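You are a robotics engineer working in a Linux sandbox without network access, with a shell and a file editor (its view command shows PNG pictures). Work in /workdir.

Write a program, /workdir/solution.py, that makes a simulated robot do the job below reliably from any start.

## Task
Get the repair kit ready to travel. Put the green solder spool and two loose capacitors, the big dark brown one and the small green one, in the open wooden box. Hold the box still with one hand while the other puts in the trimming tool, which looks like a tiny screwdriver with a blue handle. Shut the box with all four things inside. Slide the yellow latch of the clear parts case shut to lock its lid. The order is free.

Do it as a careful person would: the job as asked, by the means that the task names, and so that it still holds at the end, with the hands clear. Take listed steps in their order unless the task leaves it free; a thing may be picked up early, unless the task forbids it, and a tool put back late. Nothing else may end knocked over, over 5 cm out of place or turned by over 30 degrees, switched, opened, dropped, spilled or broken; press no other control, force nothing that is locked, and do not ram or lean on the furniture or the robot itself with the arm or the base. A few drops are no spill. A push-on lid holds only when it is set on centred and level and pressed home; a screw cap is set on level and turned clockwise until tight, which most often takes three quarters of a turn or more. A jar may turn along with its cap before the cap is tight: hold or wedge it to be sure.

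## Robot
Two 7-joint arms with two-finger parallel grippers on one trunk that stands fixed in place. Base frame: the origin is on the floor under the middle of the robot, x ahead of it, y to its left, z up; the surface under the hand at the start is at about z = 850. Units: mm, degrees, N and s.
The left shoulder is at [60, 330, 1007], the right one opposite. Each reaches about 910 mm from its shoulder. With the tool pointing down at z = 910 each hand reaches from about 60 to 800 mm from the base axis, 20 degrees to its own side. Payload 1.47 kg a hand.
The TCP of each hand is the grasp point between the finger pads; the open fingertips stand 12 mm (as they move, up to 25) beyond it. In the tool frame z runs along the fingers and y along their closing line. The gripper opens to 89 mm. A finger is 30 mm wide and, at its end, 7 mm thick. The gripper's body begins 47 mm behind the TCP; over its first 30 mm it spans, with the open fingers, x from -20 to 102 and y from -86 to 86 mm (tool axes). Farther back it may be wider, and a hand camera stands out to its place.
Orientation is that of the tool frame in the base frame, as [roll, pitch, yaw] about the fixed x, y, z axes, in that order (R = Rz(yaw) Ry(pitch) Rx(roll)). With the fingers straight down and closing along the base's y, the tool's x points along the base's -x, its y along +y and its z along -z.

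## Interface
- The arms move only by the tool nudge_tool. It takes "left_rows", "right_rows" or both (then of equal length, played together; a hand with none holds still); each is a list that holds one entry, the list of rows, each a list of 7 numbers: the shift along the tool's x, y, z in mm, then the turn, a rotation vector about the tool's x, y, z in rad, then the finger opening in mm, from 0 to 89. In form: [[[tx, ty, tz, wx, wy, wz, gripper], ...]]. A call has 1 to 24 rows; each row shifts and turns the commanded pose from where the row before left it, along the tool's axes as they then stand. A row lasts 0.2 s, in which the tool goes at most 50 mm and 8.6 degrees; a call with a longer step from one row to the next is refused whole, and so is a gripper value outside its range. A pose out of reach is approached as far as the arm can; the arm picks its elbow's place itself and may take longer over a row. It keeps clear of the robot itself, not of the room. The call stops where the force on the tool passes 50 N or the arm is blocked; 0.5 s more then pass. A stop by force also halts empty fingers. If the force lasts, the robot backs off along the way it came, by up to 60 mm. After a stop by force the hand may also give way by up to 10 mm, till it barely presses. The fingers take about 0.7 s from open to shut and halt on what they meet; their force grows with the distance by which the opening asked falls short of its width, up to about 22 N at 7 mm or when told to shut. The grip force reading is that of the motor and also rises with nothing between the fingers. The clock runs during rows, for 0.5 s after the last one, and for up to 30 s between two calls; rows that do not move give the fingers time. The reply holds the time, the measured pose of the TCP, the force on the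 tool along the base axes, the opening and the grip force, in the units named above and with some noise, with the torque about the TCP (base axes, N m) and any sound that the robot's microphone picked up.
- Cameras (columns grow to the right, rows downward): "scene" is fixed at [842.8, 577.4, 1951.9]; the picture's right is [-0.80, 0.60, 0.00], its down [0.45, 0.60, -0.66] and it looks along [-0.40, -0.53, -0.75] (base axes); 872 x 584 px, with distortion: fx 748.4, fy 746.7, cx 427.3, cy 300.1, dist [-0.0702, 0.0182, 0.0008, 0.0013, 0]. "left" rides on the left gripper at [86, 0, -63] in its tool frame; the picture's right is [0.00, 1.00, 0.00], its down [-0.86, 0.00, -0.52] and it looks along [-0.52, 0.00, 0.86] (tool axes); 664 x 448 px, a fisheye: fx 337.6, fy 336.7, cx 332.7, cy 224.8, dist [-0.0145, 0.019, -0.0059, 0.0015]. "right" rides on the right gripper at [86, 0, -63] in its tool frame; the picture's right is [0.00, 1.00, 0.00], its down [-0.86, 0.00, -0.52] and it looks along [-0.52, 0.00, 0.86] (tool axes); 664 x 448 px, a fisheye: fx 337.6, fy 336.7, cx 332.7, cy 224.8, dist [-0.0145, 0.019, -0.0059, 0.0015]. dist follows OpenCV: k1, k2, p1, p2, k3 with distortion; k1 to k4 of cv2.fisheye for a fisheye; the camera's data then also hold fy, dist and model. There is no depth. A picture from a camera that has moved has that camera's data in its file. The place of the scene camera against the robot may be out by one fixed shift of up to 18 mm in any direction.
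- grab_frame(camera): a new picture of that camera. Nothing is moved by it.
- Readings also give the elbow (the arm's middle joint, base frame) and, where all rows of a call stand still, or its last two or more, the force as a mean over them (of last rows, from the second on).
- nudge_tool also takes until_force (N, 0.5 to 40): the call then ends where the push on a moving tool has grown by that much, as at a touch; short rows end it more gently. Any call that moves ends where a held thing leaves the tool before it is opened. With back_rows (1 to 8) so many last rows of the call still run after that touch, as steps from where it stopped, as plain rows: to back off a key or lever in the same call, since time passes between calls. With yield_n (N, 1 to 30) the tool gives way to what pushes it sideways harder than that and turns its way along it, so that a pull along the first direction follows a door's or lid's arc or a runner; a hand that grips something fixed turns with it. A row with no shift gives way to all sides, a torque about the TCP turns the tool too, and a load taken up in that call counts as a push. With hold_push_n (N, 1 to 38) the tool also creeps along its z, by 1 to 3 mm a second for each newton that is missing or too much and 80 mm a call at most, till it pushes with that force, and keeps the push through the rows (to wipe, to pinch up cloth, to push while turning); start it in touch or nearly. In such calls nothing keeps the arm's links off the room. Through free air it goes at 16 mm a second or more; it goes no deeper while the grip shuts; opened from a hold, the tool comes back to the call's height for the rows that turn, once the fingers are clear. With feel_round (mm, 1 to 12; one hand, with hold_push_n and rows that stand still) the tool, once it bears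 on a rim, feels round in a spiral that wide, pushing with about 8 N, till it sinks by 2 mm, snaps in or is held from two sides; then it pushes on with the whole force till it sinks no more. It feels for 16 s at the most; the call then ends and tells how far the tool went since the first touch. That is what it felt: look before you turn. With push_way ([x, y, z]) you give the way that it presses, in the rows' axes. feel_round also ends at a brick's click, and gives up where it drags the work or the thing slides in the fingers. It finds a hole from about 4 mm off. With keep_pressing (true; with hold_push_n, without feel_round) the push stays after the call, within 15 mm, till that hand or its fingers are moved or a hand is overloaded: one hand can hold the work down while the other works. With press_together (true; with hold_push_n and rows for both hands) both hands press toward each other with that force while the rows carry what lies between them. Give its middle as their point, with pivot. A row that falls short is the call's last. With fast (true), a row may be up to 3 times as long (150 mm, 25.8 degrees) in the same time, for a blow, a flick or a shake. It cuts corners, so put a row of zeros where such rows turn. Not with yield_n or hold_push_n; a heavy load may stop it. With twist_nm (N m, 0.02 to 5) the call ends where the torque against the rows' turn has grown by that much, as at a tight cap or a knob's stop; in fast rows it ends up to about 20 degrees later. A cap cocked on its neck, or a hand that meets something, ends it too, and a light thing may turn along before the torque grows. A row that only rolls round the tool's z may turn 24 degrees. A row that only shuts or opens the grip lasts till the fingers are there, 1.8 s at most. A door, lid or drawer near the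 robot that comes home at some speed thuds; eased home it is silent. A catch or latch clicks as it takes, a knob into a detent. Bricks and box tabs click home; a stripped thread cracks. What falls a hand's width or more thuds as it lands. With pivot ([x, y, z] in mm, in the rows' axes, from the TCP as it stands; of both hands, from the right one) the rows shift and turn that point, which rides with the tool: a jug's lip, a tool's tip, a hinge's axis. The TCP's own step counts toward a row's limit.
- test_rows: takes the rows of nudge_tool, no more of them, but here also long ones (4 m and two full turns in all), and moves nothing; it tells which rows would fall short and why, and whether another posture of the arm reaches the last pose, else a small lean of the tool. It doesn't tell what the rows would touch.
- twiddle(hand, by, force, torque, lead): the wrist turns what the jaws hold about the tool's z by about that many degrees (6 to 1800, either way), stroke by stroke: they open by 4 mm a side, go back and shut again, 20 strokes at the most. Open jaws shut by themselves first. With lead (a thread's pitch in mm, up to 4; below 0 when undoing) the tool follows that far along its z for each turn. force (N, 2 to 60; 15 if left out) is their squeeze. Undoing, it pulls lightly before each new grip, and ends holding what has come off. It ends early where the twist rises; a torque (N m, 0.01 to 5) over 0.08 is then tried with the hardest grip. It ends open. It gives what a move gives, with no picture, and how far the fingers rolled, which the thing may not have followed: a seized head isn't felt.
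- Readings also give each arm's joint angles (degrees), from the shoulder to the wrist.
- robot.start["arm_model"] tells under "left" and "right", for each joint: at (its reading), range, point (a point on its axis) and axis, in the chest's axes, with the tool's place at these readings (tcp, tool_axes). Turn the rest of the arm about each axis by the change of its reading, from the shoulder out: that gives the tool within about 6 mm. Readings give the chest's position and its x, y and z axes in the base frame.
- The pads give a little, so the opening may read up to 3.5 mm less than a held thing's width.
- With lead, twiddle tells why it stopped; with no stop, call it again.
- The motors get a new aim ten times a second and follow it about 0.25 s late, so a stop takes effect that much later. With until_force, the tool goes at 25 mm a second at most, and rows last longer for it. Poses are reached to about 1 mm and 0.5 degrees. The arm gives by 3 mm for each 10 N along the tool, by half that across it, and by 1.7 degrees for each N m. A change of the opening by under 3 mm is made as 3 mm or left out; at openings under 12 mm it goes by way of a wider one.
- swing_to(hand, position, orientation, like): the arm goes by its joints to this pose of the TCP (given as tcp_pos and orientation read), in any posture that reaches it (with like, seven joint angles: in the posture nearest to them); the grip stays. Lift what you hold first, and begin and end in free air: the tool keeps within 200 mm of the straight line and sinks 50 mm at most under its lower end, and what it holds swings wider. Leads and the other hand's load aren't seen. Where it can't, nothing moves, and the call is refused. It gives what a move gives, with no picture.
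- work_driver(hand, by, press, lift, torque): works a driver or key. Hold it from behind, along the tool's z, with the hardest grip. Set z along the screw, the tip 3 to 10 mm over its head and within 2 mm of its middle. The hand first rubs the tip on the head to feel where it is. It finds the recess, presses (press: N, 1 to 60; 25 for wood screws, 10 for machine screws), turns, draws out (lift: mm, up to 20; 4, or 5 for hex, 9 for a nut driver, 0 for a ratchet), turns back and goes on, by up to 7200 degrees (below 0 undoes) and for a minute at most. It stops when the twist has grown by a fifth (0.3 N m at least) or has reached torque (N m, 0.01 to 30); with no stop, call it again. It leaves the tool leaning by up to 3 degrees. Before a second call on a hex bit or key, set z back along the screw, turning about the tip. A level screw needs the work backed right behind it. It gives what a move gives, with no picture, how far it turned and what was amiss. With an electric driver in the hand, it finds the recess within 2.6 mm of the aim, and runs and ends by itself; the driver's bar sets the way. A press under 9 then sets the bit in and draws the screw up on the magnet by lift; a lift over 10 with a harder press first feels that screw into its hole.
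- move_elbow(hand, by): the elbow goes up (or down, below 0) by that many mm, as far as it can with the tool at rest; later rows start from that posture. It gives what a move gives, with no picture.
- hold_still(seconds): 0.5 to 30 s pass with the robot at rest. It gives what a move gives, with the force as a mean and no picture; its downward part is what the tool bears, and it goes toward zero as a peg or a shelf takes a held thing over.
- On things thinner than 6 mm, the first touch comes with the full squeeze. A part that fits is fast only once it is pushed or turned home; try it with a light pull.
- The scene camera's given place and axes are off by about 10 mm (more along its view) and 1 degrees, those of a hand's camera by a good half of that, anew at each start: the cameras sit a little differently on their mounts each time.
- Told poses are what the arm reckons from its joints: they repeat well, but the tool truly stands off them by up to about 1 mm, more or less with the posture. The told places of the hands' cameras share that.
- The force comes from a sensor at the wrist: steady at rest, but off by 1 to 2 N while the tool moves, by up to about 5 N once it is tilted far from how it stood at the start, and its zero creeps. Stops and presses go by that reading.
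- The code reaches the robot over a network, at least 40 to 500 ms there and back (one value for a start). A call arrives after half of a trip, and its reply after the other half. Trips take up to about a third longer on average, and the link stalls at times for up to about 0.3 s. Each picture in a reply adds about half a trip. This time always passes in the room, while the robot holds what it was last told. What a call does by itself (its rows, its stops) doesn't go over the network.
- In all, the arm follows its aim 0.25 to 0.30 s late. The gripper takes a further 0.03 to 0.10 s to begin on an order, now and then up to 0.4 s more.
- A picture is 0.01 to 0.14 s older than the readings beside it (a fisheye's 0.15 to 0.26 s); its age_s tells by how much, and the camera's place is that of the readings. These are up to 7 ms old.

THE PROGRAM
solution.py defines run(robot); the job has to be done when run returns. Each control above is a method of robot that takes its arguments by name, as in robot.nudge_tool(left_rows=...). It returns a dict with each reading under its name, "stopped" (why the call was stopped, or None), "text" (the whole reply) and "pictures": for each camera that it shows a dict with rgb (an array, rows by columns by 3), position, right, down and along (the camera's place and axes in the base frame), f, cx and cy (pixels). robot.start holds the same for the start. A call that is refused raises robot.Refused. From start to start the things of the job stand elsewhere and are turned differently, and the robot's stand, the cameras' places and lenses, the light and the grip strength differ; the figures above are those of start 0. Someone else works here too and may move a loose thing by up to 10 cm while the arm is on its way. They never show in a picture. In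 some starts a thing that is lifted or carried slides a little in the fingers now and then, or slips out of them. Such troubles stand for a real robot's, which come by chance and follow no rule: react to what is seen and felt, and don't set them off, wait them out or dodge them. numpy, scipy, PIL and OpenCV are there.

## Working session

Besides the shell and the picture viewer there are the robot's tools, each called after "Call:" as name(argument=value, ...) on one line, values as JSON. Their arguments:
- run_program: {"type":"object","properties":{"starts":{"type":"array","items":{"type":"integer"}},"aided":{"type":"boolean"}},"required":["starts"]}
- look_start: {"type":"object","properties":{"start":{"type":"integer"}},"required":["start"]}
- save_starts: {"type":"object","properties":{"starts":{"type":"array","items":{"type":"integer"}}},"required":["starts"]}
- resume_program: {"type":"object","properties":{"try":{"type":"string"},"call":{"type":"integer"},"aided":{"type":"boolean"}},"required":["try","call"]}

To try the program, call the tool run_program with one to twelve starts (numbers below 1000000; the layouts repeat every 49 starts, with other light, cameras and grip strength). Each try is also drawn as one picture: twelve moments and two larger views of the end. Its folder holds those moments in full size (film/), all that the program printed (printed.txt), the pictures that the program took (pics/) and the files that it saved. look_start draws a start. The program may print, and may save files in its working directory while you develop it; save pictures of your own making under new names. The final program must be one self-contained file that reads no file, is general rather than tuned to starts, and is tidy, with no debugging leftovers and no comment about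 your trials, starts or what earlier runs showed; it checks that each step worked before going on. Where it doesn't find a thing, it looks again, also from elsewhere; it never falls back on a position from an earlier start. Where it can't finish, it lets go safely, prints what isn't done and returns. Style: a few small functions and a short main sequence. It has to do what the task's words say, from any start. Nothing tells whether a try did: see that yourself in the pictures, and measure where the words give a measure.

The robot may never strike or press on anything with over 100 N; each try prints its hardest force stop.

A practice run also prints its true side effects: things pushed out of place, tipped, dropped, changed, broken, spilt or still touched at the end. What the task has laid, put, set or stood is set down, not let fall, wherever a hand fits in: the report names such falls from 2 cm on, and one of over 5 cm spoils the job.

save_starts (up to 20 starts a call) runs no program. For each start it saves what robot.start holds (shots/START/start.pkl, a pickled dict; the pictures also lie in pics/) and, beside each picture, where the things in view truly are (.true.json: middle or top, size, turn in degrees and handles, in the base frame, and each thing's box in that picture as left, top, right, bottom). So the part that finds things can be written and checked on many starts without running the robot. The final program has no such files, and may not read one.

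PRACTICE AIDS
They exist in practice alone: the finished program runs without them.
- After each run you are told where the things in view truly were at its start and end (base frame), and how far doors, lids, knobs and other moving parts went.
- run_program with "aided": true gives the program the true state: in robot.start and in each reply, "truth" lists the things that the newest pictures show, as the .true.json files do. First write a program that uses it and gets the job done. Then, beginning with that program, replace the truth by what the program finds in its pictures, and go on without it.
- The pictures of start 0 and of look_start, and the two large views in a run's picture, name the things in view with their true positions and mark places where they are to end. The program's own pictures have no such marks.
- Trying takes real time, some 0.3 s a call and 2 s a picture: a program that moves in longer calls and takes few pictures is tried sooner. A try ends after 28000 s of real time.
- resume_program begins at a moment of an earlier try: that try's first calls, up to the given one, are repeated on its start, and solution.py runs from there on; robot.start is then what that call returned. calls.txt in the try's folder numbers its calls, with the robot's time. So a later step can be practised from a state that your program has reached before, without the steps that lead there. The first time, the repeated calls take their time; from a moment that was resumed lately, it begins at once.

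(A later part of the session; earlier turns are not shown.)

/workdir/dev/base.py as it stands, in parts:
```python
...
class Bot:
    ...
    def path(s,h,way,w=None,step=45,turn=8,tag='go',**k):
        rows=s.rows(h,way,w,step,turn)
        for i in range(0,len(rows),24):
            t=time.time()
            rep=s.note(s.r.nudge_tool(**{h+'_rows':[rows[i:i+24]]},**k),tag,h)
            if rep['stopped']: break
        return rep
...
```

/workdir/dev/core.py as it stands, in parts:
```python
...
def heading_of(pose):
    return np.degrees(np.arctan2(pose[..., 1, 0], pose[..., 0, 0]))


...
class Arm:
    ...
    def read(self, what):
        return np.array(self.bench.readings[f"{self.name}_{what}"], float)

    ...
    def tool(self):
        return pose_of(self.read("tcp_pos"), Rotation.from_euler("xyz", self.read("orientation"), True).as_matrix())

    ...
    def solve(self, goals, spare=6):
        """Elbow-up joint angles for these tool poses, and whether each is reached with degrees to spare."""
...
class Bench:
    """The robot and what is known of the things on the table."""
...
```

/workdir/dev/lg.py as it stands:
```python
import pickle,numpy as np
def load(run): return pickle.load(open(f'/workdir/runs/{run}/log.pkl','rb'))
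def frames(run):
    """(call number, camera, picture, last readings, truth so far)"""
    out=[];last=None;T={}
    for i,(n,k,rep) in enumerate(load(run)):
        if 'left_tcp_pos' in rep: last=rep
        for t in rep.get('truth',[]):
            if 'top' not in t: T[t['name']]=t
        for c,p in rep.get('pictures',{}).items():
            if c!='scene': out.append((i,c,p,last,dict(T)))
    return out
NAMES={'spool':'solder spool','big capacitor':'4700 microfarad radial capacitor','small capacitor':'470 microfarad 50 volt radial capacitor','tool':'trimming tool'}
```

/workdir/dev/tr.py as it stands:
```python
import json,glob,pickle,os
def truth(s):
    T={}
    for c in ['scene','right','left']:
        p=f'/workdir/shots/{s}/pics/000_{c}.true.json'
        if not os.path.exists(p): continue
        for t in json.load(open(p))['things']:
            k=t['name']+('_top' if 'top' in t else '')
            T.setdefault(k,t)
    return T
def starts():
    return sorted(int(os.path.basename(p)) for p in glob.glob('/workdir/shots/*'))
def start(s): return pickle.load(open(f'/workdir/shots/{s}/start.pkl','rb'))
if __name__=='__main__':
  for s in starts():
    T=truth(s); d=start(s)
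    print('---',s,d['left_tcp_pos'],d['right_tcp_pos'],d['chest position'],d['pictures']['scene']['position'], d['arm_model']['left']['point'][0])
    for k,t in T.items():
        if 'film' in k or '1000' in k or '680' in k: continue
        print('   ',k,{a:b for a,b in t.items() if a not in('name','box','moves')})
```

```bash
cd /workdir; cat dev/p4.py; cat dev/tail.py; cat dev/mk.sh
```

```text
# ---------------------------------------------------------------- steps

LID_ANGLES = np.r_[np.arange(LID_OPEN - 5, 20, -5), np.arange(20, 3, -4)]
LID_OPENINGS = np.interp(LID_ANGLES, (20, 100), (44, 28))


def line_up(bench, name, plan):
    """Hover over the thing and look; gives the grasp, or None if the thing calls for a new plan."""
    arm, thing, expected = plan.arm, THINGS[name], bench.loose[name]
    arm.other.park()
    arm.travel(over_grasp(expected @ np.linalg.inv(plan.held)), thing.width + 14)
    bench.views.append(arm.look())
    seen = bench.note(bench.views[-1])
    if name not in seen:
        raise Trouble(f"the {name} is not where it was")
    pose = seen[name][0]
    twist = 0 if name == "spool" else wrap(heading_of(pose) - heading_of(expected), thing.symmetry)
    bench.loose[name] = pose = shift(*pose[:3, 3]) @ turn(z=heading_of(expected) + twist)
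    grasp = pose @ np.linalg.inv(plan.held)
    print('  seen', name, pose[:2, 3].round(1), round(heading_of(pose)), 'off', round(distance(pose, expected), 1), round(twist), 'doubt', round(seen[name][1], 3), toward_tip.n if name == 'tool' else '') #D
    steady = distance(pose, expected) < 15 and abs(twist) < 20
    return grasp if steady and grasp_room(bench, arm, name, grasp[None])[0] > 1 else None


def pick_up(bench, name, plan, grasp):
    arm, thing = plan.arm, THINGS[name]
    arm.move(grasp @ shift(z=-38))
    if (short := arm.touch(grasp)) > 3.5:
        raise Trouble(f"a finger met something beside the {name}")
    if arm.bench.readings["stopped"]:
        arm.follow(shift(z=1) @ arm.aim)
    if not -5 < arm.grip(0) - thing.width < 3:
        arm.grip(thing.width + 14)
        raise Trouble(f"the fingers missed the {name}")
    del bench.loose[name]
    arm.load, arm.source = np.r_[plan.held @ thing.blocks, shift(z=12) @ plan.held @ thing.blocks], arm.aim
    arm.move([shift(z=8) @ arm.aim, shift(z=8) @ over_grasp(arm.aim)], step=15)


def let_go(arm, spare):
    arm.follow(shift(z=0.7) @ arm.aim)
    arm.grip(min(89, arm.read("width") + spare))
    arm.load = NOTHING


def set_on_table(arm, pose):
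    """Put what the hand holds down on the table, with the hand in that pose."""
    arm.travel(shift(z=8) @ over_grasp(pose))
    arm.move(shift(z=8) @ pose @ shift(z=-30))
    if arm.touch(shift(z=8) @ pose) < 3:
        arm.touch(shift(z=-3) @ pose)
    let_go(arm, 14)
    arm.move(over_grasp(arm.aim))


def stand_aside(bench, arm):
    """Make way, with the load low over the table, for the other hand to come to the box."""
    y = bench.box[1, 3] + arm.side * 280
    if arm.side * (arm.aim[1, 3] - y) < 0:
        x, heading = grid((340, 400), np.arange(0, 360, 30)).T
        spots = shift(x, y, TABLE + 100) @ downward(heading)
        spots = spots[arm.room(spots[:, None], 20, bench.obstacles(), arm.load, far=20) > 15]
        arm.travel(min(spots, key=lambda spot: abs(arm.solve(spot[None])[0][0, 6] - arm.read("joint angles")[6])))


def hold_box(bench, arm, pinch):
    arm.travel(over_pinch(bench.box @ pinch), 20)
    bench.follow_box(arm.look())
    arm.move(shift(z=30) @ bench.box @ pinch)
    if arm.touch(bench.box @ pinch) > 3 or not 2.5 < arm.grip(0) < 9:
        raise Trouble("the fingers did not get hold of the box's wall")


def release_box(arm):
    arm.grip(20)
    arm.move(over_pinch(arm.aim), step=15)


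def put_in(bench, name, plan):
    arm, thing = plan.arm, THINGS[name]
    arm.travel(over_place(bench.box @ plan.place))
    bench.follow_box(arm.look())
    place = bench.box @ plan.place
    arm.move(shift(z=60) @ place)
    arm.touch(shift(z=FLOOR - 3 - (plan.place @ plan.held)[2, 3]) @ place)
    pose = np.linalg.inv(bench.box) @ arm.tool @ plan.held
    print('  down', name, pose[:3, 3].round(1), round(heading_of(pose))) #D
    if arm.read("width") < thing.width - 5 or pose[2, 3] > FLOOR + max(17, thing.height):
        raise Trouble(f"the {name} did not go down into the box")
    let_go(arm, 7)
    bench.packed[name] = shift(*pose[:2, 3], FLOOR) @ turn(z=heading_of(pose))
    arm.move(over_place(place), step=15)


def pack(bench, name):
    """Put one thing into the box; the other hand holds the box still for the trimming tool."""
    for _ in range(6):
        if name in bench.packed:
            return
        if name not in bench.loose or bench.box is None:
            raise Trouble(f"the {name} or the open box is not in sight")
        direct = plan_packing(bench, name)
        plan = direct or plan_relay(bench, name)
        print('  plan', name, plan.arm.name, bool(direct), (plan.held[2, :3] * 57).round(), (plan.place @ plan.held)[:3, 3].round(), None if plan.pinch is None else plan.pinch[:3, 2:].round(1).T.tolist()) #D
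        if (grasp := line_up(bench, name, plan)) is None:
            continue
        pick_up(bench, name, plan, grasp)
        if not direct:
            set_on_table(plan.arm, plan.place)
            bench.loose[name] = plan.place @ plan.held
        elif plan.pinch is None:
            put_in(bench, name, plan)
        else:
            stand_aside(bench, plan.arm)
            hold_box(bench, plan.arm.other, plan.pinch)
            put_in(bench, name, plan)
            release_box(plan.arm.other)
    if name not in bench.packed:
        raise Trouble(f"the {name} does not keep still")


def lid_way(flip, lean, tilt):
    """The hand's way, in the box's frame, for fingers astride the lid's brass tab that ease the lid shut."""
    tips = (lid_pose(LID_ANGLES) @ (104, -29.5, 2.5, 1))[:, :3]
    turned = turn(y=np.interp(LID_ANGLES, (25, 100), (tilt, -8))) @ downward(flip * 90, 0, lean)
    way = shift(*tips.T) @ turned @ shift(0, flip * LID_OPENINGS / 2, 15 - fingertip(LID_OPENINGS))
    return np.r_[[way[0] @ shift(z=-70)], way, [shift(x=12, z=-2) @ way[-1]]]


def best_way(bench, ways, opening, obstacles):
    """The first of these ways of the hand that an arm can follow freely; gives (arm, index)."""
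    arms = sorted(bench.arms, key=lambda arm: abs(np.linalg.norm(ways[0, -1, :2, 3] - arm.points[0, :2]) - 420))
    for (index, way), arm in itertools.product(enumerate(ways), arms):
        if arm.room(way[None], opening, obstacles)[0] > 2:
            arm.other.park()
            return arm, index
    raise Trouble("neither hand can get there")


def shut_lid(bench):
    ways = np.array([lid_way(flip, lean, tilt) for tilt, lean, flip in grid((30, 20, 10), (0, 12, -12, 25, -25), (1, -1))])
    body = bench.box @ block((-47, 35), (-72, 72), (0, 36))
    arm, index = best_way(bench, bench.box @ ways, LID_OPENINGS[-1], np.r_[bench.obstacles(with_box=False), [body]])
    arm.travel(bench.box @ ways[index, 0], LID_OPENINGS[0])
    bench.follow_box(arm.look())
    way = bench.box @ ways[index]
    arm.move(way[0] @ shift(z=35))
    if arm.touch(way[1]) > 3:
        raise Trouble("a finger met the lid's edge")
    bench.lid = 0.0
    arm.move(way[2:-3], LID_OPENINGS[1:-2], step=6)
    arm.move(way[-3:], step=0.4)
    arm.move(way[-1] @ shift(z=-60))


def lid_gap(bench):
    """Touch the top of the lid near its front; gives how far it stands above its shut height."""
    ways = bench.box @ shift(25, 0, RIM + 6.4 + fingertip(20) + np.array([40, 8])) @ downward(np.arange(4) * 90)[:, None]
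    arm, index = best_way(bench, ways, 20, bench.obstacles())
    arm.travel(ways[index, 0], 20)
    gap = arm.touch(shift(z=-12) @ ways[index, 1]) - 4
    arm.move(ways[index, 0])
    return gap


def case_shift(before, after, latch):
    """How far the parts case has moved along the latch's way between two pictures from one place."""
    points = apply(latch, grid(np.arange(-14, 90), np.arange(-120, 121), (35,))).reshape(104, -1, 3)
    a, b = (sample(np.where(view.hidden | (view.grey > 1), np.nan, view.grey), view.pixels(points))
            for view in (before, after))
    a[:45, 75:166] = np.nan
    return min(range(-4, 20), key=lambda dx: np.nanmean(abs(a[4:-20] - b[4 + dx:dx - 20])))


def lock_case(bench):
    """Press on the yellow latch, which also holds the light case down, and slide it shut."""
    if bench.latch is None:
        raise Trouble("the latch is not in sight")
    ways = shift(z=60 + fingertip(20) + np.array([45, 6])) @ downward(np.array([180, 0]))[:, None]
    arm, index = best_way(bench, bench.latch @ ways, 20, bench.obstacles())
    hover, ready = bench.latch @ ways[index, 0], ways[index, 1]
    arm.travel(hover, 20)
    first = arm.look()
    start = latch = find_latch(first)
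    slid = 0
    for _ in range(3):
        if latch is None:
            raise Trouble("the latch is not where it was")
        arm.move(shift(z=8) @ latch @ ready)
        if not 1 < arm.touch(shift(z=-11) @ latch @ ready) < 9:
            raise Trouble("the fingers did not land on the latch")
        arm.follow(shift(*latch[:3, 0] * (15 - slid)) @ arm.aim, step=1, hold_push_n=15)
        arm.move([shift(z=15) @ arm.tool, hover], step=15)
        view = arm.look()
        if (latch := find_latch(view)) is not None:
            dragged = case_shift(first, view, start)
            slid = (np.linalg.inv(start) @ latch)[0, 3] - dragged
            print('  latch', (np.linalg.inv(start) @ latch)[:2, 3].round(1), 'slid', round(slid, 1)) #D
            if slid > 11 or dragged > 8:
                return
    raise Trouble("the latch does not slide")


def close_box(bench):
    if len(bench.packed) < len(THINGS):
        raise Trouble("not all four things are inside")
    if bench.lid:
        shut_lid(bench)
    gap = lid_gap(bench)
    print('  lid gap', round(gap, 1)) #D
    if gap > 4.5:
        raise Trouble("the lid stands ajar")


def free_hands(bench):
    """Put back what a hand still holds, open the fingers and raise both hands."""
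    for arm in sorted(bench.arms, key=lambda arm: -len(arm.load)):
        if arm.read("width") < 2:
            arm.load = NOTHING
        if len(arm.load):
            arm.follow(shift(z=40) @ arm.aim, step=15)
            set_on_table(arm, arm.source)
        elif arm.opening == 0:
            arm.grip(20)
        if arm.aim[2, 3] < HIGH - 60:
            arm.follow(arm.aim @ shift(z=-50), step=15)
        arm.park()


def attempt(bench, step, *arguments):
    """Try a step a few times, looking the table over anew after each trouble; gives whether it worked."""
    for _ in range(4):
        try:
            if bench.troubled:
                free_hands(bench)
                survey(bench)
                bench.troubled = False
            step(bench, *arguments)
            return True
        except (Trouble, bench.robot.Refused) as trouble:
            print(f"{step.__name__}: {trouble}")
            bench.troubled = True
    return False


def run(robot):
    bench = Bench(robot)
    undone = [f"the {name} is not in the box" for name in THINGS if not attempt(bench, pack, name)]
    if undone or not attempt(bench, close_box):
        undone.append("the box is not shut")
    if not attempt(bench, lock_case):
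        undone.append("the parts case is not locked")
    bench.troubled = False
    attempt(bench, free_hands)
    print("Not done: " + "; ".join(undone) if undone else "The repair kit is ready to travel.")


# ---- dev logger
import sys, pickle, time, traceback
class _Proxy:
    def __init__(s, r): s.r=r; s.start=r.start; s.Refused=r.Refused; s.log=[('start',{},r.start)]
    def __getattr__(s, n):
        def f(**k):
            try: rep=getattr(s.r,n)(**k)
            except s.r.Refused as e:
                print('  #',len(s.log),n,'REFUSED',e); raise
            s.log.append((n,k,rep))
            h=k.get('hand') or ('left' if 'left_rows' in k else 'right' if 'right_rows' in k else None)
            extra=[l for l in rep['text'].split('\n') if l.startswith('heard')]
            who=[f.name for f in traceback.extract_stack()[:-1] if f.name not in('call','follow','run','_run','<module>','attempt','move','picture','<listcomp>') and f.name[0]!='_' and f.name!='main'][-2:]
            if h and h+'_tcp_pos' in rep:
                print('  #',len(s.log)-1,'%.0f'%rep['time_s'],'>'.join(who),h[0],rep[h+'_tcp_pos'],'F',rep[h+'_contact_force'],'w',rep[h+'_width'],'q',[round(a) for a in rep[h+'_joint angles']],rep['stopped'] or '',*extra)
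            elif n!='hold_still': print('  #',len(s.log)-1,'>'.join(who),n,k.get('camera',''),*extra, rep['text'][:300] if n=='test_rows' and 'fall short' in rep['text'] else '')
            return rep
        return f
_run=run
def run(robot):
    real=sys.stdout; sys.stdout=open('out.txt','w',buffering=1); p=_Proxy(robot); t=time.process_time()
    import signal
    def late(*a): raise KeyboardInterrupt('cpu cap')
    try: signal.signal(signal.SIGVTALRM,late); signal.setitimer(signal.ITIMER_VIRTUAL,300)
    except Exception as e: print('no cap',e)
    try: _run(p)
    except BaseException: traceback.print_exc(file=sys.stdout)
    signal.setitimer(signal.ITIMER_VIRTUAL,0)
    print('cpu %.0f'%(time.process_time()-t),'calls',len(p.log))
    pickle.dump(p.log,open('log.pkl','wb')); sys.stdout.close(); sys.stdout=real
    print(''.join([l for l in open('out.txt') if not l.startswith('  ')][-8:])[-700:])
cd /workdir/dev; cat p1.py p1b.py p2.py p3.py p4.py > core.py; cat core.py tail.py > ../solution.py; python3 -c "import ast;ast.parse(open('/workdir/solution.py').read())"
```

```bash
cd /workdir; cat dev/p1b.py; cat dev/replay.py; cat dev/ed.py; cat dev/show.sh dev/brief.sh
```

```text
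def box_blocks(lid):
    walls = [block((-50, 50), (-75, 75), (0, 5))]
    walls += [turn(z=a) @ block(*spans, (0, RIM)) for a in (0, 180)
              for spans in (((40.5, 47), (-72, 72)), ((-47, 47), (65.5, 72)))]
    return np.r_[walls, lid_pose(lid) @ [block((3, 97), (-72, 72), (0, 6.4)), block((90, 104), (-41, -18), (0, 8))]]


def box_solids(lid):
    return corners([block((-47, 47), (-72, 72), (5, RIM)), lid_pose(lid) @ block((3, 97), (-72, 72), (0, 6.4))])


def cylinder(length, diameter):
    return prism((-length / 2, length / 2), ring(0, diameter / 2, diameter / 2))


SOLIDS = {"tool": [prism((-22.5, 22.5), np.r_[grid((-6.3, 6.3), (1.5, 7.5)), grid((-5, 5), (0, 9))])],
          "spool": [prism((0, 22), ring(0, 0, 22))[:, ::-1]],
          "big capacitor": [cylinder(32, 18)], "small capacitor": [cylinder(20, 12)],
          "latch": [grid((-9.5, 9.5), (-30.5, 30.5), (57.5, 60)), grid((-9.5, -7), (-30.5, 30.5), (47, 60))]}


def covered(view, solids, margin):
    """The pixels that lie on these solids or within the margin of them."""
    return view.field(lambda pixels: outline_distance(solids, view.pose, view.rays(pixels))) < margin


def blobs(mask, least):
    """The outlines, as pixels, of the mask's patches of at least that area."""
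    found = cv2.findContours(mask.astype(np.uint8), cv2.RETR_EXTERNAL, cv2.CHAIN_APPROX_NONE)[0]
    return [outline[:, 0] for outline in found if cv2.contourArea(outline) >= least]


def filled(view, outline):
    return cv2.fillPoly(np.zeros(view.grey.shape, np.uint8), [outline], 1) > 0


def fit_place(solids, sightings, guess, scales):
    """Fit x, y and turn of solids standing on the table to outlines, given as (view, pixels)."""
    rays = [(view.pose, view.rays(pixels)) for view, pixels in sightings]

    def place(x):
        return shift(x[0], x[1], TABLE) @ turn(z=x[2])

    def misfit(x):
        placed = [apply(place(x), solid) for solid in solids]
        return np.concatenate([outline_distance(placed, *seen) for seen in rays]) - x[3]

    x = robust_fit(lambda x: np.r_[misfit(x), 2 * x[3], (x[2] - guess[2]) / 50], np.r_[guess, 0], scales)
    return place(x), abs(misfit(x)), x[3]


def sample(image, pixels):
    pixels = np.asarray(pixels, np.float32).reshape(len(pixels), -1, 2)
    return cv2.remap(image.astype(np.float32), pixels[..., 0], pixels[..., 1], cv2.INTER_LINEAR,
                     borderMode=cv2.BORDER_CONSTANT, borderValue=np.nan)


def wood(view):
    red, green, blue = view.tint.transpose(2, 0, 1)
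    return (red - green > np.maximum(0.07, 1.5 * (green - blue))) & (view.grey < 0.6) & ~view.hidden


def in_the_open(view, pixels):
    """Those of the pixels that are not next to a hidden part of the picture."""
    return pixels[cv2.dilate(view.hidden.astype(np.uint8), np.ones((7, 7)))[pixels[:, 1], pixels[:, 0]] == 0]


def wood_outline(view):
    return in_the_open(view, np.concatenate(blobs(wood(view), 2000) + [np.zeros((0, 2), int)])[::5])


def box_guesses(views, lid):
    """Rough places of the box, best first: those where most of it falls on wood in the pictures."""
    spots = [view.ground(max(outlines, key=cv2.contourArea), 50).mean(0) for view in views
             if (outlines := blobs(wood(view), 2000))]
    tries = grid(*np.median(spots, 0)[:2, None] + np.arange(-96, 97, 12), np.arange(0, 360, 10))
    marks = np.r_[grid((-43, 0, 43), (-68, 0, 68), (RIM,)), grid((-43, 43), (-68, 68), (8,)),
                  apply(lid_pose(lid), grid((48, 92), (-68, 0, 68), (3,)))]
    points = marks @ turn(z=tries[:, 2])[:, :3, :3].swapaxes(1, 2) + np.c_[tries[:, :2], np.full(len(tries), TABLE)][:, None]
    cost = 0
    for view in views:
        off_wood = cv2.distanceTransform((~(wood(view) | view.hidden)).astype(np.uint8), cv2.DIST_L2, 3)
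        cost = cost + np.nan_to_num(sample(np.minimum(off_wood, 25) + 3 * view.hidden, view.pixels(points)), nan=3).sum(1)
    best = [min(np.flatnonzero(tries[:, 2] // 30 == sector), key=cost.__getitem__) for sector in range(12)]
    return tries[sorted(best, key=cost.__getitem__)]


def find_box(views, lid, last=None):
    """The pose of the box with its lid at that angle, or None."""
    sightings = [(view, pixels) for view in views if len(pixels := wood_outline(view)) > 30]
    if not sightings:
        return None
    best, share = None, 0.65
    for guess in box_guesses(views, lid) if last is None else [(*last[:2, 3], heading_of(last))]:
        pose, misfit, _ = fit_place(box_solids(lid), sightings, guess, (12, 4, 1) if last is None else (4, 1))
        find_box.n = round((misfit < 2).mean(), 2), len(misfit) #D
        if (misfit < 2).mean() > share:
            best, share = pose, (misfit < 2).mean()
        if share > 0.85:
            break
    return best


def standing_out(view):
    """The pixels that do not look like the bare table."""
    light = cv2.morphologyEx(view.grey, cv2.MORPH_CLOSE, np.ones((61, 61), np.uint8))
    mask = (view.grey < 0.6 * np.clip(light, 0.4, 1.1)) | (np.ptp(view.tint, axis=2) > 0.07)
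    mask = cv2.morphologyEx(mask.astype(np.uint8), cv2.MORPH_CLOSE, np.ones((3, 3), np.uint8))
    return cv2.morphologyEx(mask, cv2.MORPH_OPEN, np.ones((3, 3), np.uint8)) > 0


def kind_of(view, patch, length):
    """Which of the four things a patch may be, by its colour and length."""
    red, green, blue = view.tint[patch].T
    if np.median(blue - green) > 0.14 and np.median(view.grey[patch]) < 0.45 and 38 < length < 65:
        return "tool"
    if np.percentile(red - green, 25) < -0.035 and np.median(blue - green) < 0.03:
        return "spool" if 38 < length < 90 else "small capacitor" if 14 < length < 38 else None
    if np.percentile(red - green, 80) > 0.022 and np.percentile(blue - green, 80) > -0.03 and 26 < length < 56:
        return "big capacitor"
    return None


def rough_place(view, outline, height):
    (x, y), sides, angle = cv2.minAreaRect(view.ground(outline, height)[:, :2].astype(np.float32))
    return np.array([x, y, angle + 90 * (sides[1] > sides[0])]), max(sides)


def toward_tip(views, pose):
    """Turn the trimming tool's pose so that its x points along the thin shaft, in all pictures that show it there."""
    def contrast(view, side):
        strip = apply(pose, grid(side * np.arange(27, 57), np.arange(-8, 8.1, 0.75), (4.5,))).reshape(30, -1, 3)
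        profile = np.median(sample(np.where(view.hidden, np.nan, np.log(view.grey)), view.pixels(strip)), 0)
        return min(abs(profile[6:-6] * 2 - profile[3:-9] - profile[9:-3]).max(), 0.3)

    handle = apply(pose, grid((-14, 14), (0,), (6,)))
    views = [view for view in views if (sample(view.tint[..., 2] - view.tint[..., 1], view.pixels(handle)) > 0.1).all()]
    vote = np.nansum([contrast(view, 1) - contrast(view, -1) for view in views])
    toward_tip.n = round(vote, 2), len(views) #D
    return pose if vote >= 0 else pose @ turn(z=180)


def find_things(view, mask):
    """The things that lie by themselves in the mask: name -> (pose, doubt, patch)."""
    found = {}
    for outline in blobs(mask & ~view.hidden, 60):
        guess, length = rough_place(view, outline, 9)
        if length > 90 or guess[0] > 750 or abs(guess[1]) > 550:
            continue
        patch = filled(view, cv2.convexHull(outline))
        name, outline = kind_of(view, patch, length), blobs(patch, 0)[0]
        seen = in_the_open(view, outline)
        if name is None or len(seen) < 0.6 * len(outline):
            continue
        pose, misfit, swell = fit_place(SOLIDS[name], [(view, seen)], guess, (3, 1))
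        doubt = (misfit.mean() + abs(swell) / 2) / np.sqrt(patch.sum()) * (len(outline) / len(seen)) ** 2
        if doubt < found.get(name, (None, 0.1))[1]:
            found[name] = (pose, doubt, patch)
    return found


def table_edge(views):
    """The x at which the pale table begins."""
    xs = np.arange(60, 340, 2)
    points = grid(xs, np.arange(-450, 451, 10), (TABLE,)).reshape(len(xs), -1, 3)
    grey = np.hstack([sample(np.where(view.hidden, np.nan, view.grey), view.pixels(points)) for view in views])
    dark = (grey < 0.55).sum(1) > (grey >= 0.55).sum(1)
    return xs[dark].max(initial=xs[0])


def find_latch(view):
    """The pose of the yellow latch, with x the way that it slides shut, or None."""
    red, green, blue = view.tint.transpose(2, 0, 1)
    yellow = (green - blue > 0.13) & (red - blue > 0.26) & (view.grey > 0.15) & ~view.hidden
    for outline in sorted(blobs(yellow, 150), key=cv2.contourArea, reverse=True):
        guess, length = rough_place(view, outline, 57)
        if 52 < length < 80 and 350 < guess[0] < 850 and abs(guess[1]) < 520:
            guess[2] = guess[2] % 180 - 90
            pose, misfit, swell = fit_place(SOLIDS["latch"], [(view, outline)], guess, (3, 1))
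            find_latch.n = np.median(misfit), swell #D
            if np.median(misfit) < 1.5 and abs(swell) < 2.5:
                return pose
    return None
import sys,io,contextlib; sys.path.insert(0,'/workdir/dev')
from lg import *; import core
class Stop(BaseException): pass
class Fake:
    class Refused(Exception): pass
    def __init__(s,log,upto): s.log=log; s.i=0; s.upto=upto; s.start=log[0][2]
    def __getattr__(s,n):
        def f(**k):
            s.i+=1
            if s.i>s.upto or s.i>=len(s.log): raise Stop()
            if s.log[s.i][0]!=n: print('DIVERGED at',s.i,n,s.log[s.i][0],file=sys.stderr); raise Stop()
            return s.log[s.i][2]
        return f
def replay(run,upto,quiet=True):
    keep=[]; init=core.Bench.__init__
    def new(s,r): keep.append(s); init(s,r)
    core.Bench.__init__=new
    try:
        with contextlib.redirect_stdout(io.StringIO() if quiet else sys.stdout): core.run(Fake(load(run),upto))
    except Stop: pass
    core.Bench.__init__=init
    return keep[0]
def bgr(view): 
    import numpy as np
    return np.ascontiguousarray(view.lens['rgb'][...,::-1])
def plot(b,out='/tmp/b.png',ways=()):
    import numpy as np,cv2
    im=np.full((700,1300,3),255,np.uint8)
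    px=lambda p: np.c_[650-p[:,1],780-p[:,0]].astype(np.int32)
    for c in core.corners(b.obstacles()[1:]): cv2.polylines(im,[cv2.convexHull(px(c))],True,(0,0,0),1)
    for w in ways: cv2.polylines(im,[px(w[:,:3,3])],False,(0,0,255),1)
    cv2.line(im,(0,780-int(b.edge)),(1300,780-int(b.edge)),(255,0,0))
    cv2.imwrite(out,im)
def sub(f,a,b):
    f='/workdir/dev/'+f; s=open(f).read(); assert s.count(a)==1,(f,s.count(a),a); open(f,'w').write(s.replace(a,b))
def between(f,a,z,b):
    """replace from a up to (not including) z"""
    f='/workdir/dev/'+f; s=open(f).read(); assert s.count(a)==1,(f,s.count(a),a); i=s.index(a); j=s.index(z,i+1) if z else len(s); open(f,'w').write(s[:i]+b+s[j:])
# usage: show.sh run from to
cut -c1-200 runs/$1/out.txt | sed 's/\[//g; s/\]//g; s/, /,/g; s/stopped in row/STOP/; s/the force on the tool changed.*/touch/; s/^  //' | sed -n "$2,$3p"
# non-call lines of a run
grep -v '^  #' runs/$1/out.txt | cut -c1-130 | sed 's/np.float64//g; s/  */ /g; s/ capacitor//; s/box moved by/bm/' | grep -v survey.*tool | tr '\n' ';' | sed 's/; *plan/\n plan/g'; echo
```

```bash
cd /workdir; head -30 runs/016_start14/out.txt | cut -c1-330; ls runs/016_start14; ls shots | tr '\n' ' '
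```

```text
  # 1 4 travel>swing l [199.8, 600.4, 1120.5] F [0.5, 0.0, 0.2] w 88.9 q [-60, -32, -2, 121, -1, 91, -61] 
  # 2 7 park>travel r [448.8, -407.7, 1103.0] F [0.0, 0.1, 0.0] w 88.9 q [-48, 94, 156, 100, -78, 155, -175] 
  # 3 8 park>travel r [447.5, -408.2, 1102.9] F [0.2, 0.0, 0.0] w 88.9 q [-49, 94, 156, 101, -78, 155, -176] 
pack: the right hand did not get there (None)
  # 4 9 park>travel r [447.5, -408.1, 1102.9] F [0.1, 0.0, 0.0] w 88.9 q [-49, 94, 156, 101, -78, 155, -176] 
  # 5 10 park>travel r [447.5, -408.1, 1102.9] F [0.0, 0.1, 0.0] w 88.9 q [-49, 94, 156, 101, -78, 155, -176] 
pack: the right hand did not get there (None)
  # 6 11 park>travel r [447.5, -408.1, 1102.9] F [0.0, 0.1, 0.1] w 88.9 q [-49, 94, 156, 101, -78, 155, -176] 
  # 7 12 park>travel r [447.5, -408.1, 1102.9] F [0.1, 0.0, 0.1] w 88.9 q [-49, 94, 156, 101, -78, 155, -176] 
pack: the right hand did not get there (None)
  # 8 13 park>travel r [447.5, -408.1, 1102.9] F [0.1, 0.2, 0.0] w 88.9 q [-49, 94, 156, 101, -78, 155, -176] 
  # 9 14 park>travel r [447.5, -408.1, 1102.9] F [0.0, 0.0, 0.0] w 88.9 q [-49, 94, 156, 101, -78, 155, -176] 
pack: the right hand did not get there (None)
  # 10 15 park>travel r [447.5, -408.1, 1102.9] F [0.2, 0.2, 0.1] w 88.9 q [-49, 94, 156, 101, -78, 155, -176] 
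  # 11 16 park>travel r [447.5, -408.1, 1102.9] F [0.2, 0.0, 0.1] w 88.9 q [-49, 94, 156, 101, -78, 155, -176] 
pack: the right hand did not get there (None)
  # 12 16 park>travel r [447.5, -408.1, 1102.9] F [0.1, -0.1, -0.1] w 88.9 q [-49, 94, 156, 101, -78, 155, -176] 
  # 13 17 park>travel r [447.5, -408.1, 1102.9] F [0.1, 0.1, 0.0] w 88.9 q [-49, 94, 156, 101, -78, 155, -176] 
pack: the right hand did not get there (None)
  # 14 18 park>travel r [447.5, -408.1, 1102.9] F [0.2, 0.0, 0.1] w 88.9 q [-49, 94, 156, 101, -78, 155, -176] 
  # 15 19 park>travel r [447.5, -408.1, 1102.9] F [0.2, 0.0, 0.0] w 88.9 q [-49, 94, 156, 101, -78, 155, -176] 
pack: the right hand did not get there (None)
  # 16 20 park>travel r [447.5, -408.1, 1102.9] F [0.1, 0.0, 0.0] w 88.9 q [-49, 94, 156, 101, -78, 155, -176] 
  # 17 21 park>travel r [447.5, -408.1, 1102.9] F [0.0, -0.1, 0.0] w 88.9 q [-49, 94, 156, 101, -78, 155, -176] 
pack: the right hand did not get there (None)
  # 18 22 park>travel r [447.5, -408.1, 1102.9] F [0.1, -0.1, 0.1] w 88.9 q [-49, 94, 156, 101, -78, 155, -176] 
  # 19 23 park>travel r [447.5, -408.1, 1102.9] F [0.1, 0.0, 0.0] w 88.9 q [-49, 94, 156, 101, -78, 155, -176] 
pack: the right hand did not get there (None)
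  # 20 24 park>travel r [447.5, -408.1, 1102.9] F [0.0, 0.0, -0.1] w 88.9 q [-49, 94, 156, 101, -78, 155, -176] 
  # 21 25 park>travel r [447.5, -408.1, 1102.9] F [0.0, 0.0, 0.0] w 88.9 q [-49, 94, 156, 101, -78, 155, -176] 
calls.txt
film
film.png
log.pkl
out.txt
pics
printed.txt
solution.py
0 1 10 12 13 14 148 15 16 17 18 19 2 20 21 22 23 24 25 26 27 28 29 3 4 5 50 6 7 8 9 99 
```

```bash
cd /workdir/dev; cat > /tmp/t1.py <<'E'
import sys; sys.path.insert(0,'/workdir/dev')
import core, pickle, numpy as np, glob
np.set_printoptions(suppress=True,precision=1,linewidth=200)
from core import *
class R: pass
for s in sorted(int(x.split('/')[-2]) for x in glob.glob('/workdir/shots/*/start.pkl')):
    r=R(); r.start=pickle.load(open(f'/workdir/shots/{s}/start.pkl','rb'))
    b=Bench(r)
    o=[]
    for a in b.arms:
        j,ok=a.solve(a.tool[None])
        o.append(f"{a.tool[:3,3].round()} h{heading_of(a.tool):.0f} q{a.read('joint angles').round()} ok {ok[0]} q7 {j[0,6]:.0f}")
    print(s,*o,sep=' | ')
E
python3 /tmp/t1.py; cat lg.py; cat t_plan.py
```

```text
0 | [ 377.  105. 1141.] h180 q[  55.  -16.  -16.  104.   -4.   91. -140.] ok True q7 -145 | [ 438. -257. 1132.] h-180 q[  94.  -42.  -53.  105.  -33.  101. -138.] ok False q7 -169
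1 | [ 351.  173. 1165.] h180 q[  50.  -26.  -15.  108.   -6.   97. -144.] ok True q7 -152 | [ 382.  -83. 1173.] h180 q[  40.  -10.   -2.   94.   -0.   96. -142.] ok True q7 -143
2 | [ 358.  159. 1162.] h-180 q[  68.  -27.  -26.  107.  -12.   97. -137.] ok True q7 -150 | [ 366. -139. 1169.] h180 q[  60.  -21.  -20.  103.   -7.   97. -140.] ok True q7 -148
3 | [ 358.  157. 1187.] h180 q[  52.  -22.  -16.  101.   -6.  100. -144.] ok True q7 -150 | [ 327. -330. 1187.] h-180 q[-61. -46.  29. 109.  22. 111. 148.] ok False q7 -180
4 | [ 388.   50. 1202.] h-180 q[  29.   -3.   11.   81.    1.  102. -140.] ok True q7 -140 | [ 364. -285. 1130.] h-180 q[  76.  -48.  -38.  117.  -28.  102. -138.] ok False q7 -172
5 | [ 385.   74. 1162.] h180 q[  36.  -10.    2.   95.    0.   94. -142.] ok True q7 -142 | [ 297. -256. 1203.] h-180 q[  66.  -43.  -23.  108.  -16.  112. -137.] ok True q7 -163
6 | [ 368.  136. 1201.] h180 q[  67.  -19.  -26.   95.   -8.  102. -139.] ok True q7 -148 | [ 440. -222. 1144.] h-180 q[  96.  -34.  -54.  101.  -28.  100. -138.] ok True q7 -164
7 | [ 461.   44. 1135.] h-180 q[  31.    4.    4.   84.   -0.   91. -144.] ok True q7 -145 | [ 307. -245. 1188.] h-180 q[  67.  -42.  -24.  110.  -17.  108. -137.] ok True q7 -161
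8 | [ 371.  127. 1135.] h-180 q[  56.  -20.  -18.  108.   -6.   91. -141.] ok True q7 -147 | [ 341. -193. 1148.] h180 q[  64.  -34.  -24.  114.  -13.   97. -138.] ok True q7 -154
9 | [ 382.   84. 1167.] h180 q[  36.  -11.    1.   95.    0.   96. -143.] ok True q7 -143 | [ 326. -215. 1224.] h-180 q[  69.  -33.  -26.   99.  -14.  111. -138.] ok True q7 -157
10 | [ 362.  149. 1231.] h180 q[  63.  -18.  -23.   89.   -7.  108. -142.] ok True q7 -149 | [ 550. -330. 1096.] h180 q[ 106.  -30.  -84.   91.  -30.   92. -158.] ok False q7 -180
12 | [ 353.  169. 1169.] h-180 q[  53.  -26.  -17.  107.   -7.   98. -143.] ok True q7 -151 | [ 366. -139. 1227.] h180 q[  62.  -16.  -23.   88.   -6.  107. -141.] ok True q7 -148
13 | [ 368.  134. 1205.] h180 q[  66.  -18.  -25.   93.   -8.  103. -140.] ok True q7 -148 | [ 372. -124. 1189.] h-180 q[  55.  -16.  -17.   96.   -5.  100. -142.] ok True q7 -147
14 | [ 396.  240. 1178.] h180 q[  87.  -37.  -43.  101.  -25.  106. -138.] ok True q7 -165 | [ 550. -330. 1096.] h180 q[ -60.   62.  116.   88.  -60.  114. -140.] ok False q7 180
15 | [ 363.  146. 1165.] h180 q[  67.  -24.  -26.  104.  -10.   97. -138.] ok True q7 -149 | [ 364. -145. 1195.] h180 q[  66.  -21.  -25.   97.   -9.  102. -139.] ok True q7 -149
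16 | [ 382.   88. 1220.] h-180 q[  36.   -7.    1.   83.    0.  105. -143.] ok True q7 -143 | [ 310. -240. 1178.] h180 q[  67.  -42.  -24.  112.  -17.  107. -136.] ok True q7 -160
17 | [ 366.  283. 1190.] h-180 q[  85.  -45.  -38.  103.  -28.  112. -136.] ok False q7 -171 | [ 386.  -66. 1189.] h180 q[  36.   -7.    3.   88.    0.   99. -141.] ok True q7 -141
18 | [ 373.  119. 1192.] h-180 q[  52.  -15.  -14.   95.   -4.  100. -142.] ok True q7 -146 | [ 335. -202. 1150.] h180 q[  63.  -35.  -24.  115.  -14.   98. -139.] ok True q7 -155
19 | [ 366.  140. 1206.] h180 q[  50.  -17.  -14.   94.   -4.  103. -144.] ok True q7 -148 | [ 332. -208. 1218.] h180 q[  70.  -32.  -26.   99.  -14.  109. -138.] ok True q7 -156
20 | [ 362.  150. 1172.] h180 q[  59.  -23.  -20.  104.   -8.   98. -141.] ok True q7 -149 | [ 340. -195. 1154.] h180 q[  67.  -34.  -26.  113.  -15.   99. -137.] ok True q7 -154
21 | [ 330.  211. 1158.] h180 q[  59.  -36.  -21.  114.  -12.  100. -141.] ok True q7 -156 | [ 374. -118. 1198.] h180 q[  55.  -15.  -16.   93.   -4.  101. -142.] ok True q7 -146
22 | [ 335.  201. 1197.] h180 q[  68.  -32.  -26.  104.  -14.  106. -138.] ok True q7 -155 | [ 376. -113. 1222.] h180 q[  46.  -11.  -10.   86.   -2.  105. -144.] ok True q7 -145
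23 | [ 381.   90. 1225.] h180 q[  34.   -7.    3.   81.    0.  106. -144.] ok True q7 -143 | [ 321. -224. 1208.] h180 q[  69.  -36.  -25.  104.  -15.  109. -137.] ok True q7 -158
24 | [ 359.  157. 1129.] h-180 q[  55.  -26.  -18.  114.   -8.   91. -142.] ok True q7 -150 | [ 368. -132. 1136.] h180 q[  60.  -22.  -21.  109.   -8.   92. -140.] ok True q7 -147
25 | [ 366.  139. 1166.] h180 q[  50.  -20.  -13.  104.   -5.   96. -143.] ok True q7 -148 | [ 353. -168. 1230.] h180 q[  71.  -23.  -28.   91.  -11.  109. -139.] ok True q7 -151
26 | [ 368.  134. 1168.] h-180 q[  68.  -21.  -26.  102.   -9.   97. -138.] ok True q7 -147 | [ 342. -192. 1205.] h180 q[  70.  -30.  -27.  100.  -14.  106. -138.] ok True q7 -154
27 | [ 367.  135. 1160.] h180 q[  70.  -23.  -27.  104.  -10.   96. -137.] ok True q7 -148 | [ 331. -209. 1158.] h-180 q[  69.  -38.  -26.  114.  -16.  101. -136.] ok True q7 -156
28 | [ 369.  131. 1163.] h180 q[  53.  -19.  -15.  103.   -5.   95. -142.] ok True q7 -147 | [ 365. -143. 1140.] h180 q[  61.  -24.  -22.  110.   -9.   92. -140.] ok True q7 -148
29 | [ 370.  127. 1175.] h180 q[  50.  -18.  -13.  100.   -4.   97. -143.] ok True q7 -147 | [ 357. -161. 1179.] h-180 q[  66.  -25.  -25.  103.  -11.  100. -139.] ok True q7 -150
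50 | [ 355.  165. 1166.] h180 q[  60.  -26.  -21.  107.   -9.   98. -141.] ok True q7 -151 | [ 383.  -83. 1153.] h180 q[  42.  -12.   -4.   99.   -1.   93. -142.] ok True q7 -143
99 | [ 337.  200. 1168.] h180 q[  62.  -33.  -23.  110.  -12.  100. -140.] ok True q7 -155 | [ 367. -138. 1152.] h180 q[  61.  -22.  -22.  106.   -8.   94. -140.] ok True q7 -148
148 | [ 347.  181. 1203.] h-180 q[  47.  -24.  -13.  100.   -6.  103. -146.] ok True q7 -153 | [ 372. -121. 1125.] h-180 q[  57.  -20.  -18.  110.   -6.   89. -140.] ok True q7 -146
import pickle,numpy as np
def load(run): return pickle.load(open(f'/workdir/runs/{run}/log.pkl','rb'))
def frames(run):
    """(call number, camera, picture, last readings, truth so far)"""
    out=[];last=None;T={}
    for i,(n,k,rep) in enumerate(load(run)):
        if 'left_tcp_pos' in rep: last=rep
        for t in rep.get('truth',[]):
            if 'top' not in t: T[t['name']]=t
        for c,p in rep.get('pictures',{}).items():
            if c!='scene': out.append((i,c,p,last,dict(T)))
    return out
NAMES={'spool':'solder spool','big capacitor':'4700 microfarad radial capacitor','small capacitor':'470 microfarad 50 volt radial capacitor','tool':'trimming tool'}
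exec(''.join(open(f).read() for f in('p1.py','p1b.py','p2.py','p3.py')))
import tr,lg,time,types,sys
np.set_printoptions(precision=0,suppress=True,linewidth=170)
def world(s):
    T=tr.truth(s); b=Bench(types.SimpleNamespace(start=tr.start(s)))
    P=lambda t:shift(*t['centre'][:2],TABLE)@turn(z=t.get('yaw',-14.5))
    b.box=P(T['wooden box']); b.latch=P(T['case latch']); b.edge=b.latch[0,3]-420
    for k,n in lg.NAMES.items(): b.loose[k]=P(T[n])@shift({'tool':-18,'spool':0}.get(k,-4))
    d=CELLS[...,:2]-b.latch[:2,3]
    for c,r in(((-274,-111),18),((-105,-100),42),((-65,20),52),((-85,195),80)): b.clutter|=np.linalg.norm(d-c,axis=2)<r
    return b
def lean(p): return np.degrees(np.arccos(min(1,abs(p[2,2]))))
if __name__=='__main__':
  for s in [int(a) for a in sys.argv[1:]] or [s for s in tr.starts() if s<49 and s!=1]:
    b=world(s); rng=np.random.default_rng(0); out='%2d'%s; t=time.time()
    for k in THINGS:
        p=plan_packing(b,k,rng)
        if p is None: out+=' | NONE'; continue
        q=p.place@p.held; g=b.loose.pop(k)@np.linalg.inv(p.held); b.packed[k]=shift(*q[:2,3],FLOOR)@turn(z=heading_of(q))
        out+=' | %s g%.0f %s h%.0f t%.0f'%(p.arm.name[0],lean(g),np.array([*q[:2,3],heading_of(q)]),q[2,3]-10,lean(q))
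        if p.pinch is not None: out+=' pin%s l%.0f'%(p.pinch[:2,3],lean(p.pinch))
    print(' '.join(out.split()),'%.0fs'%(time.time()-t),flush=True)
```

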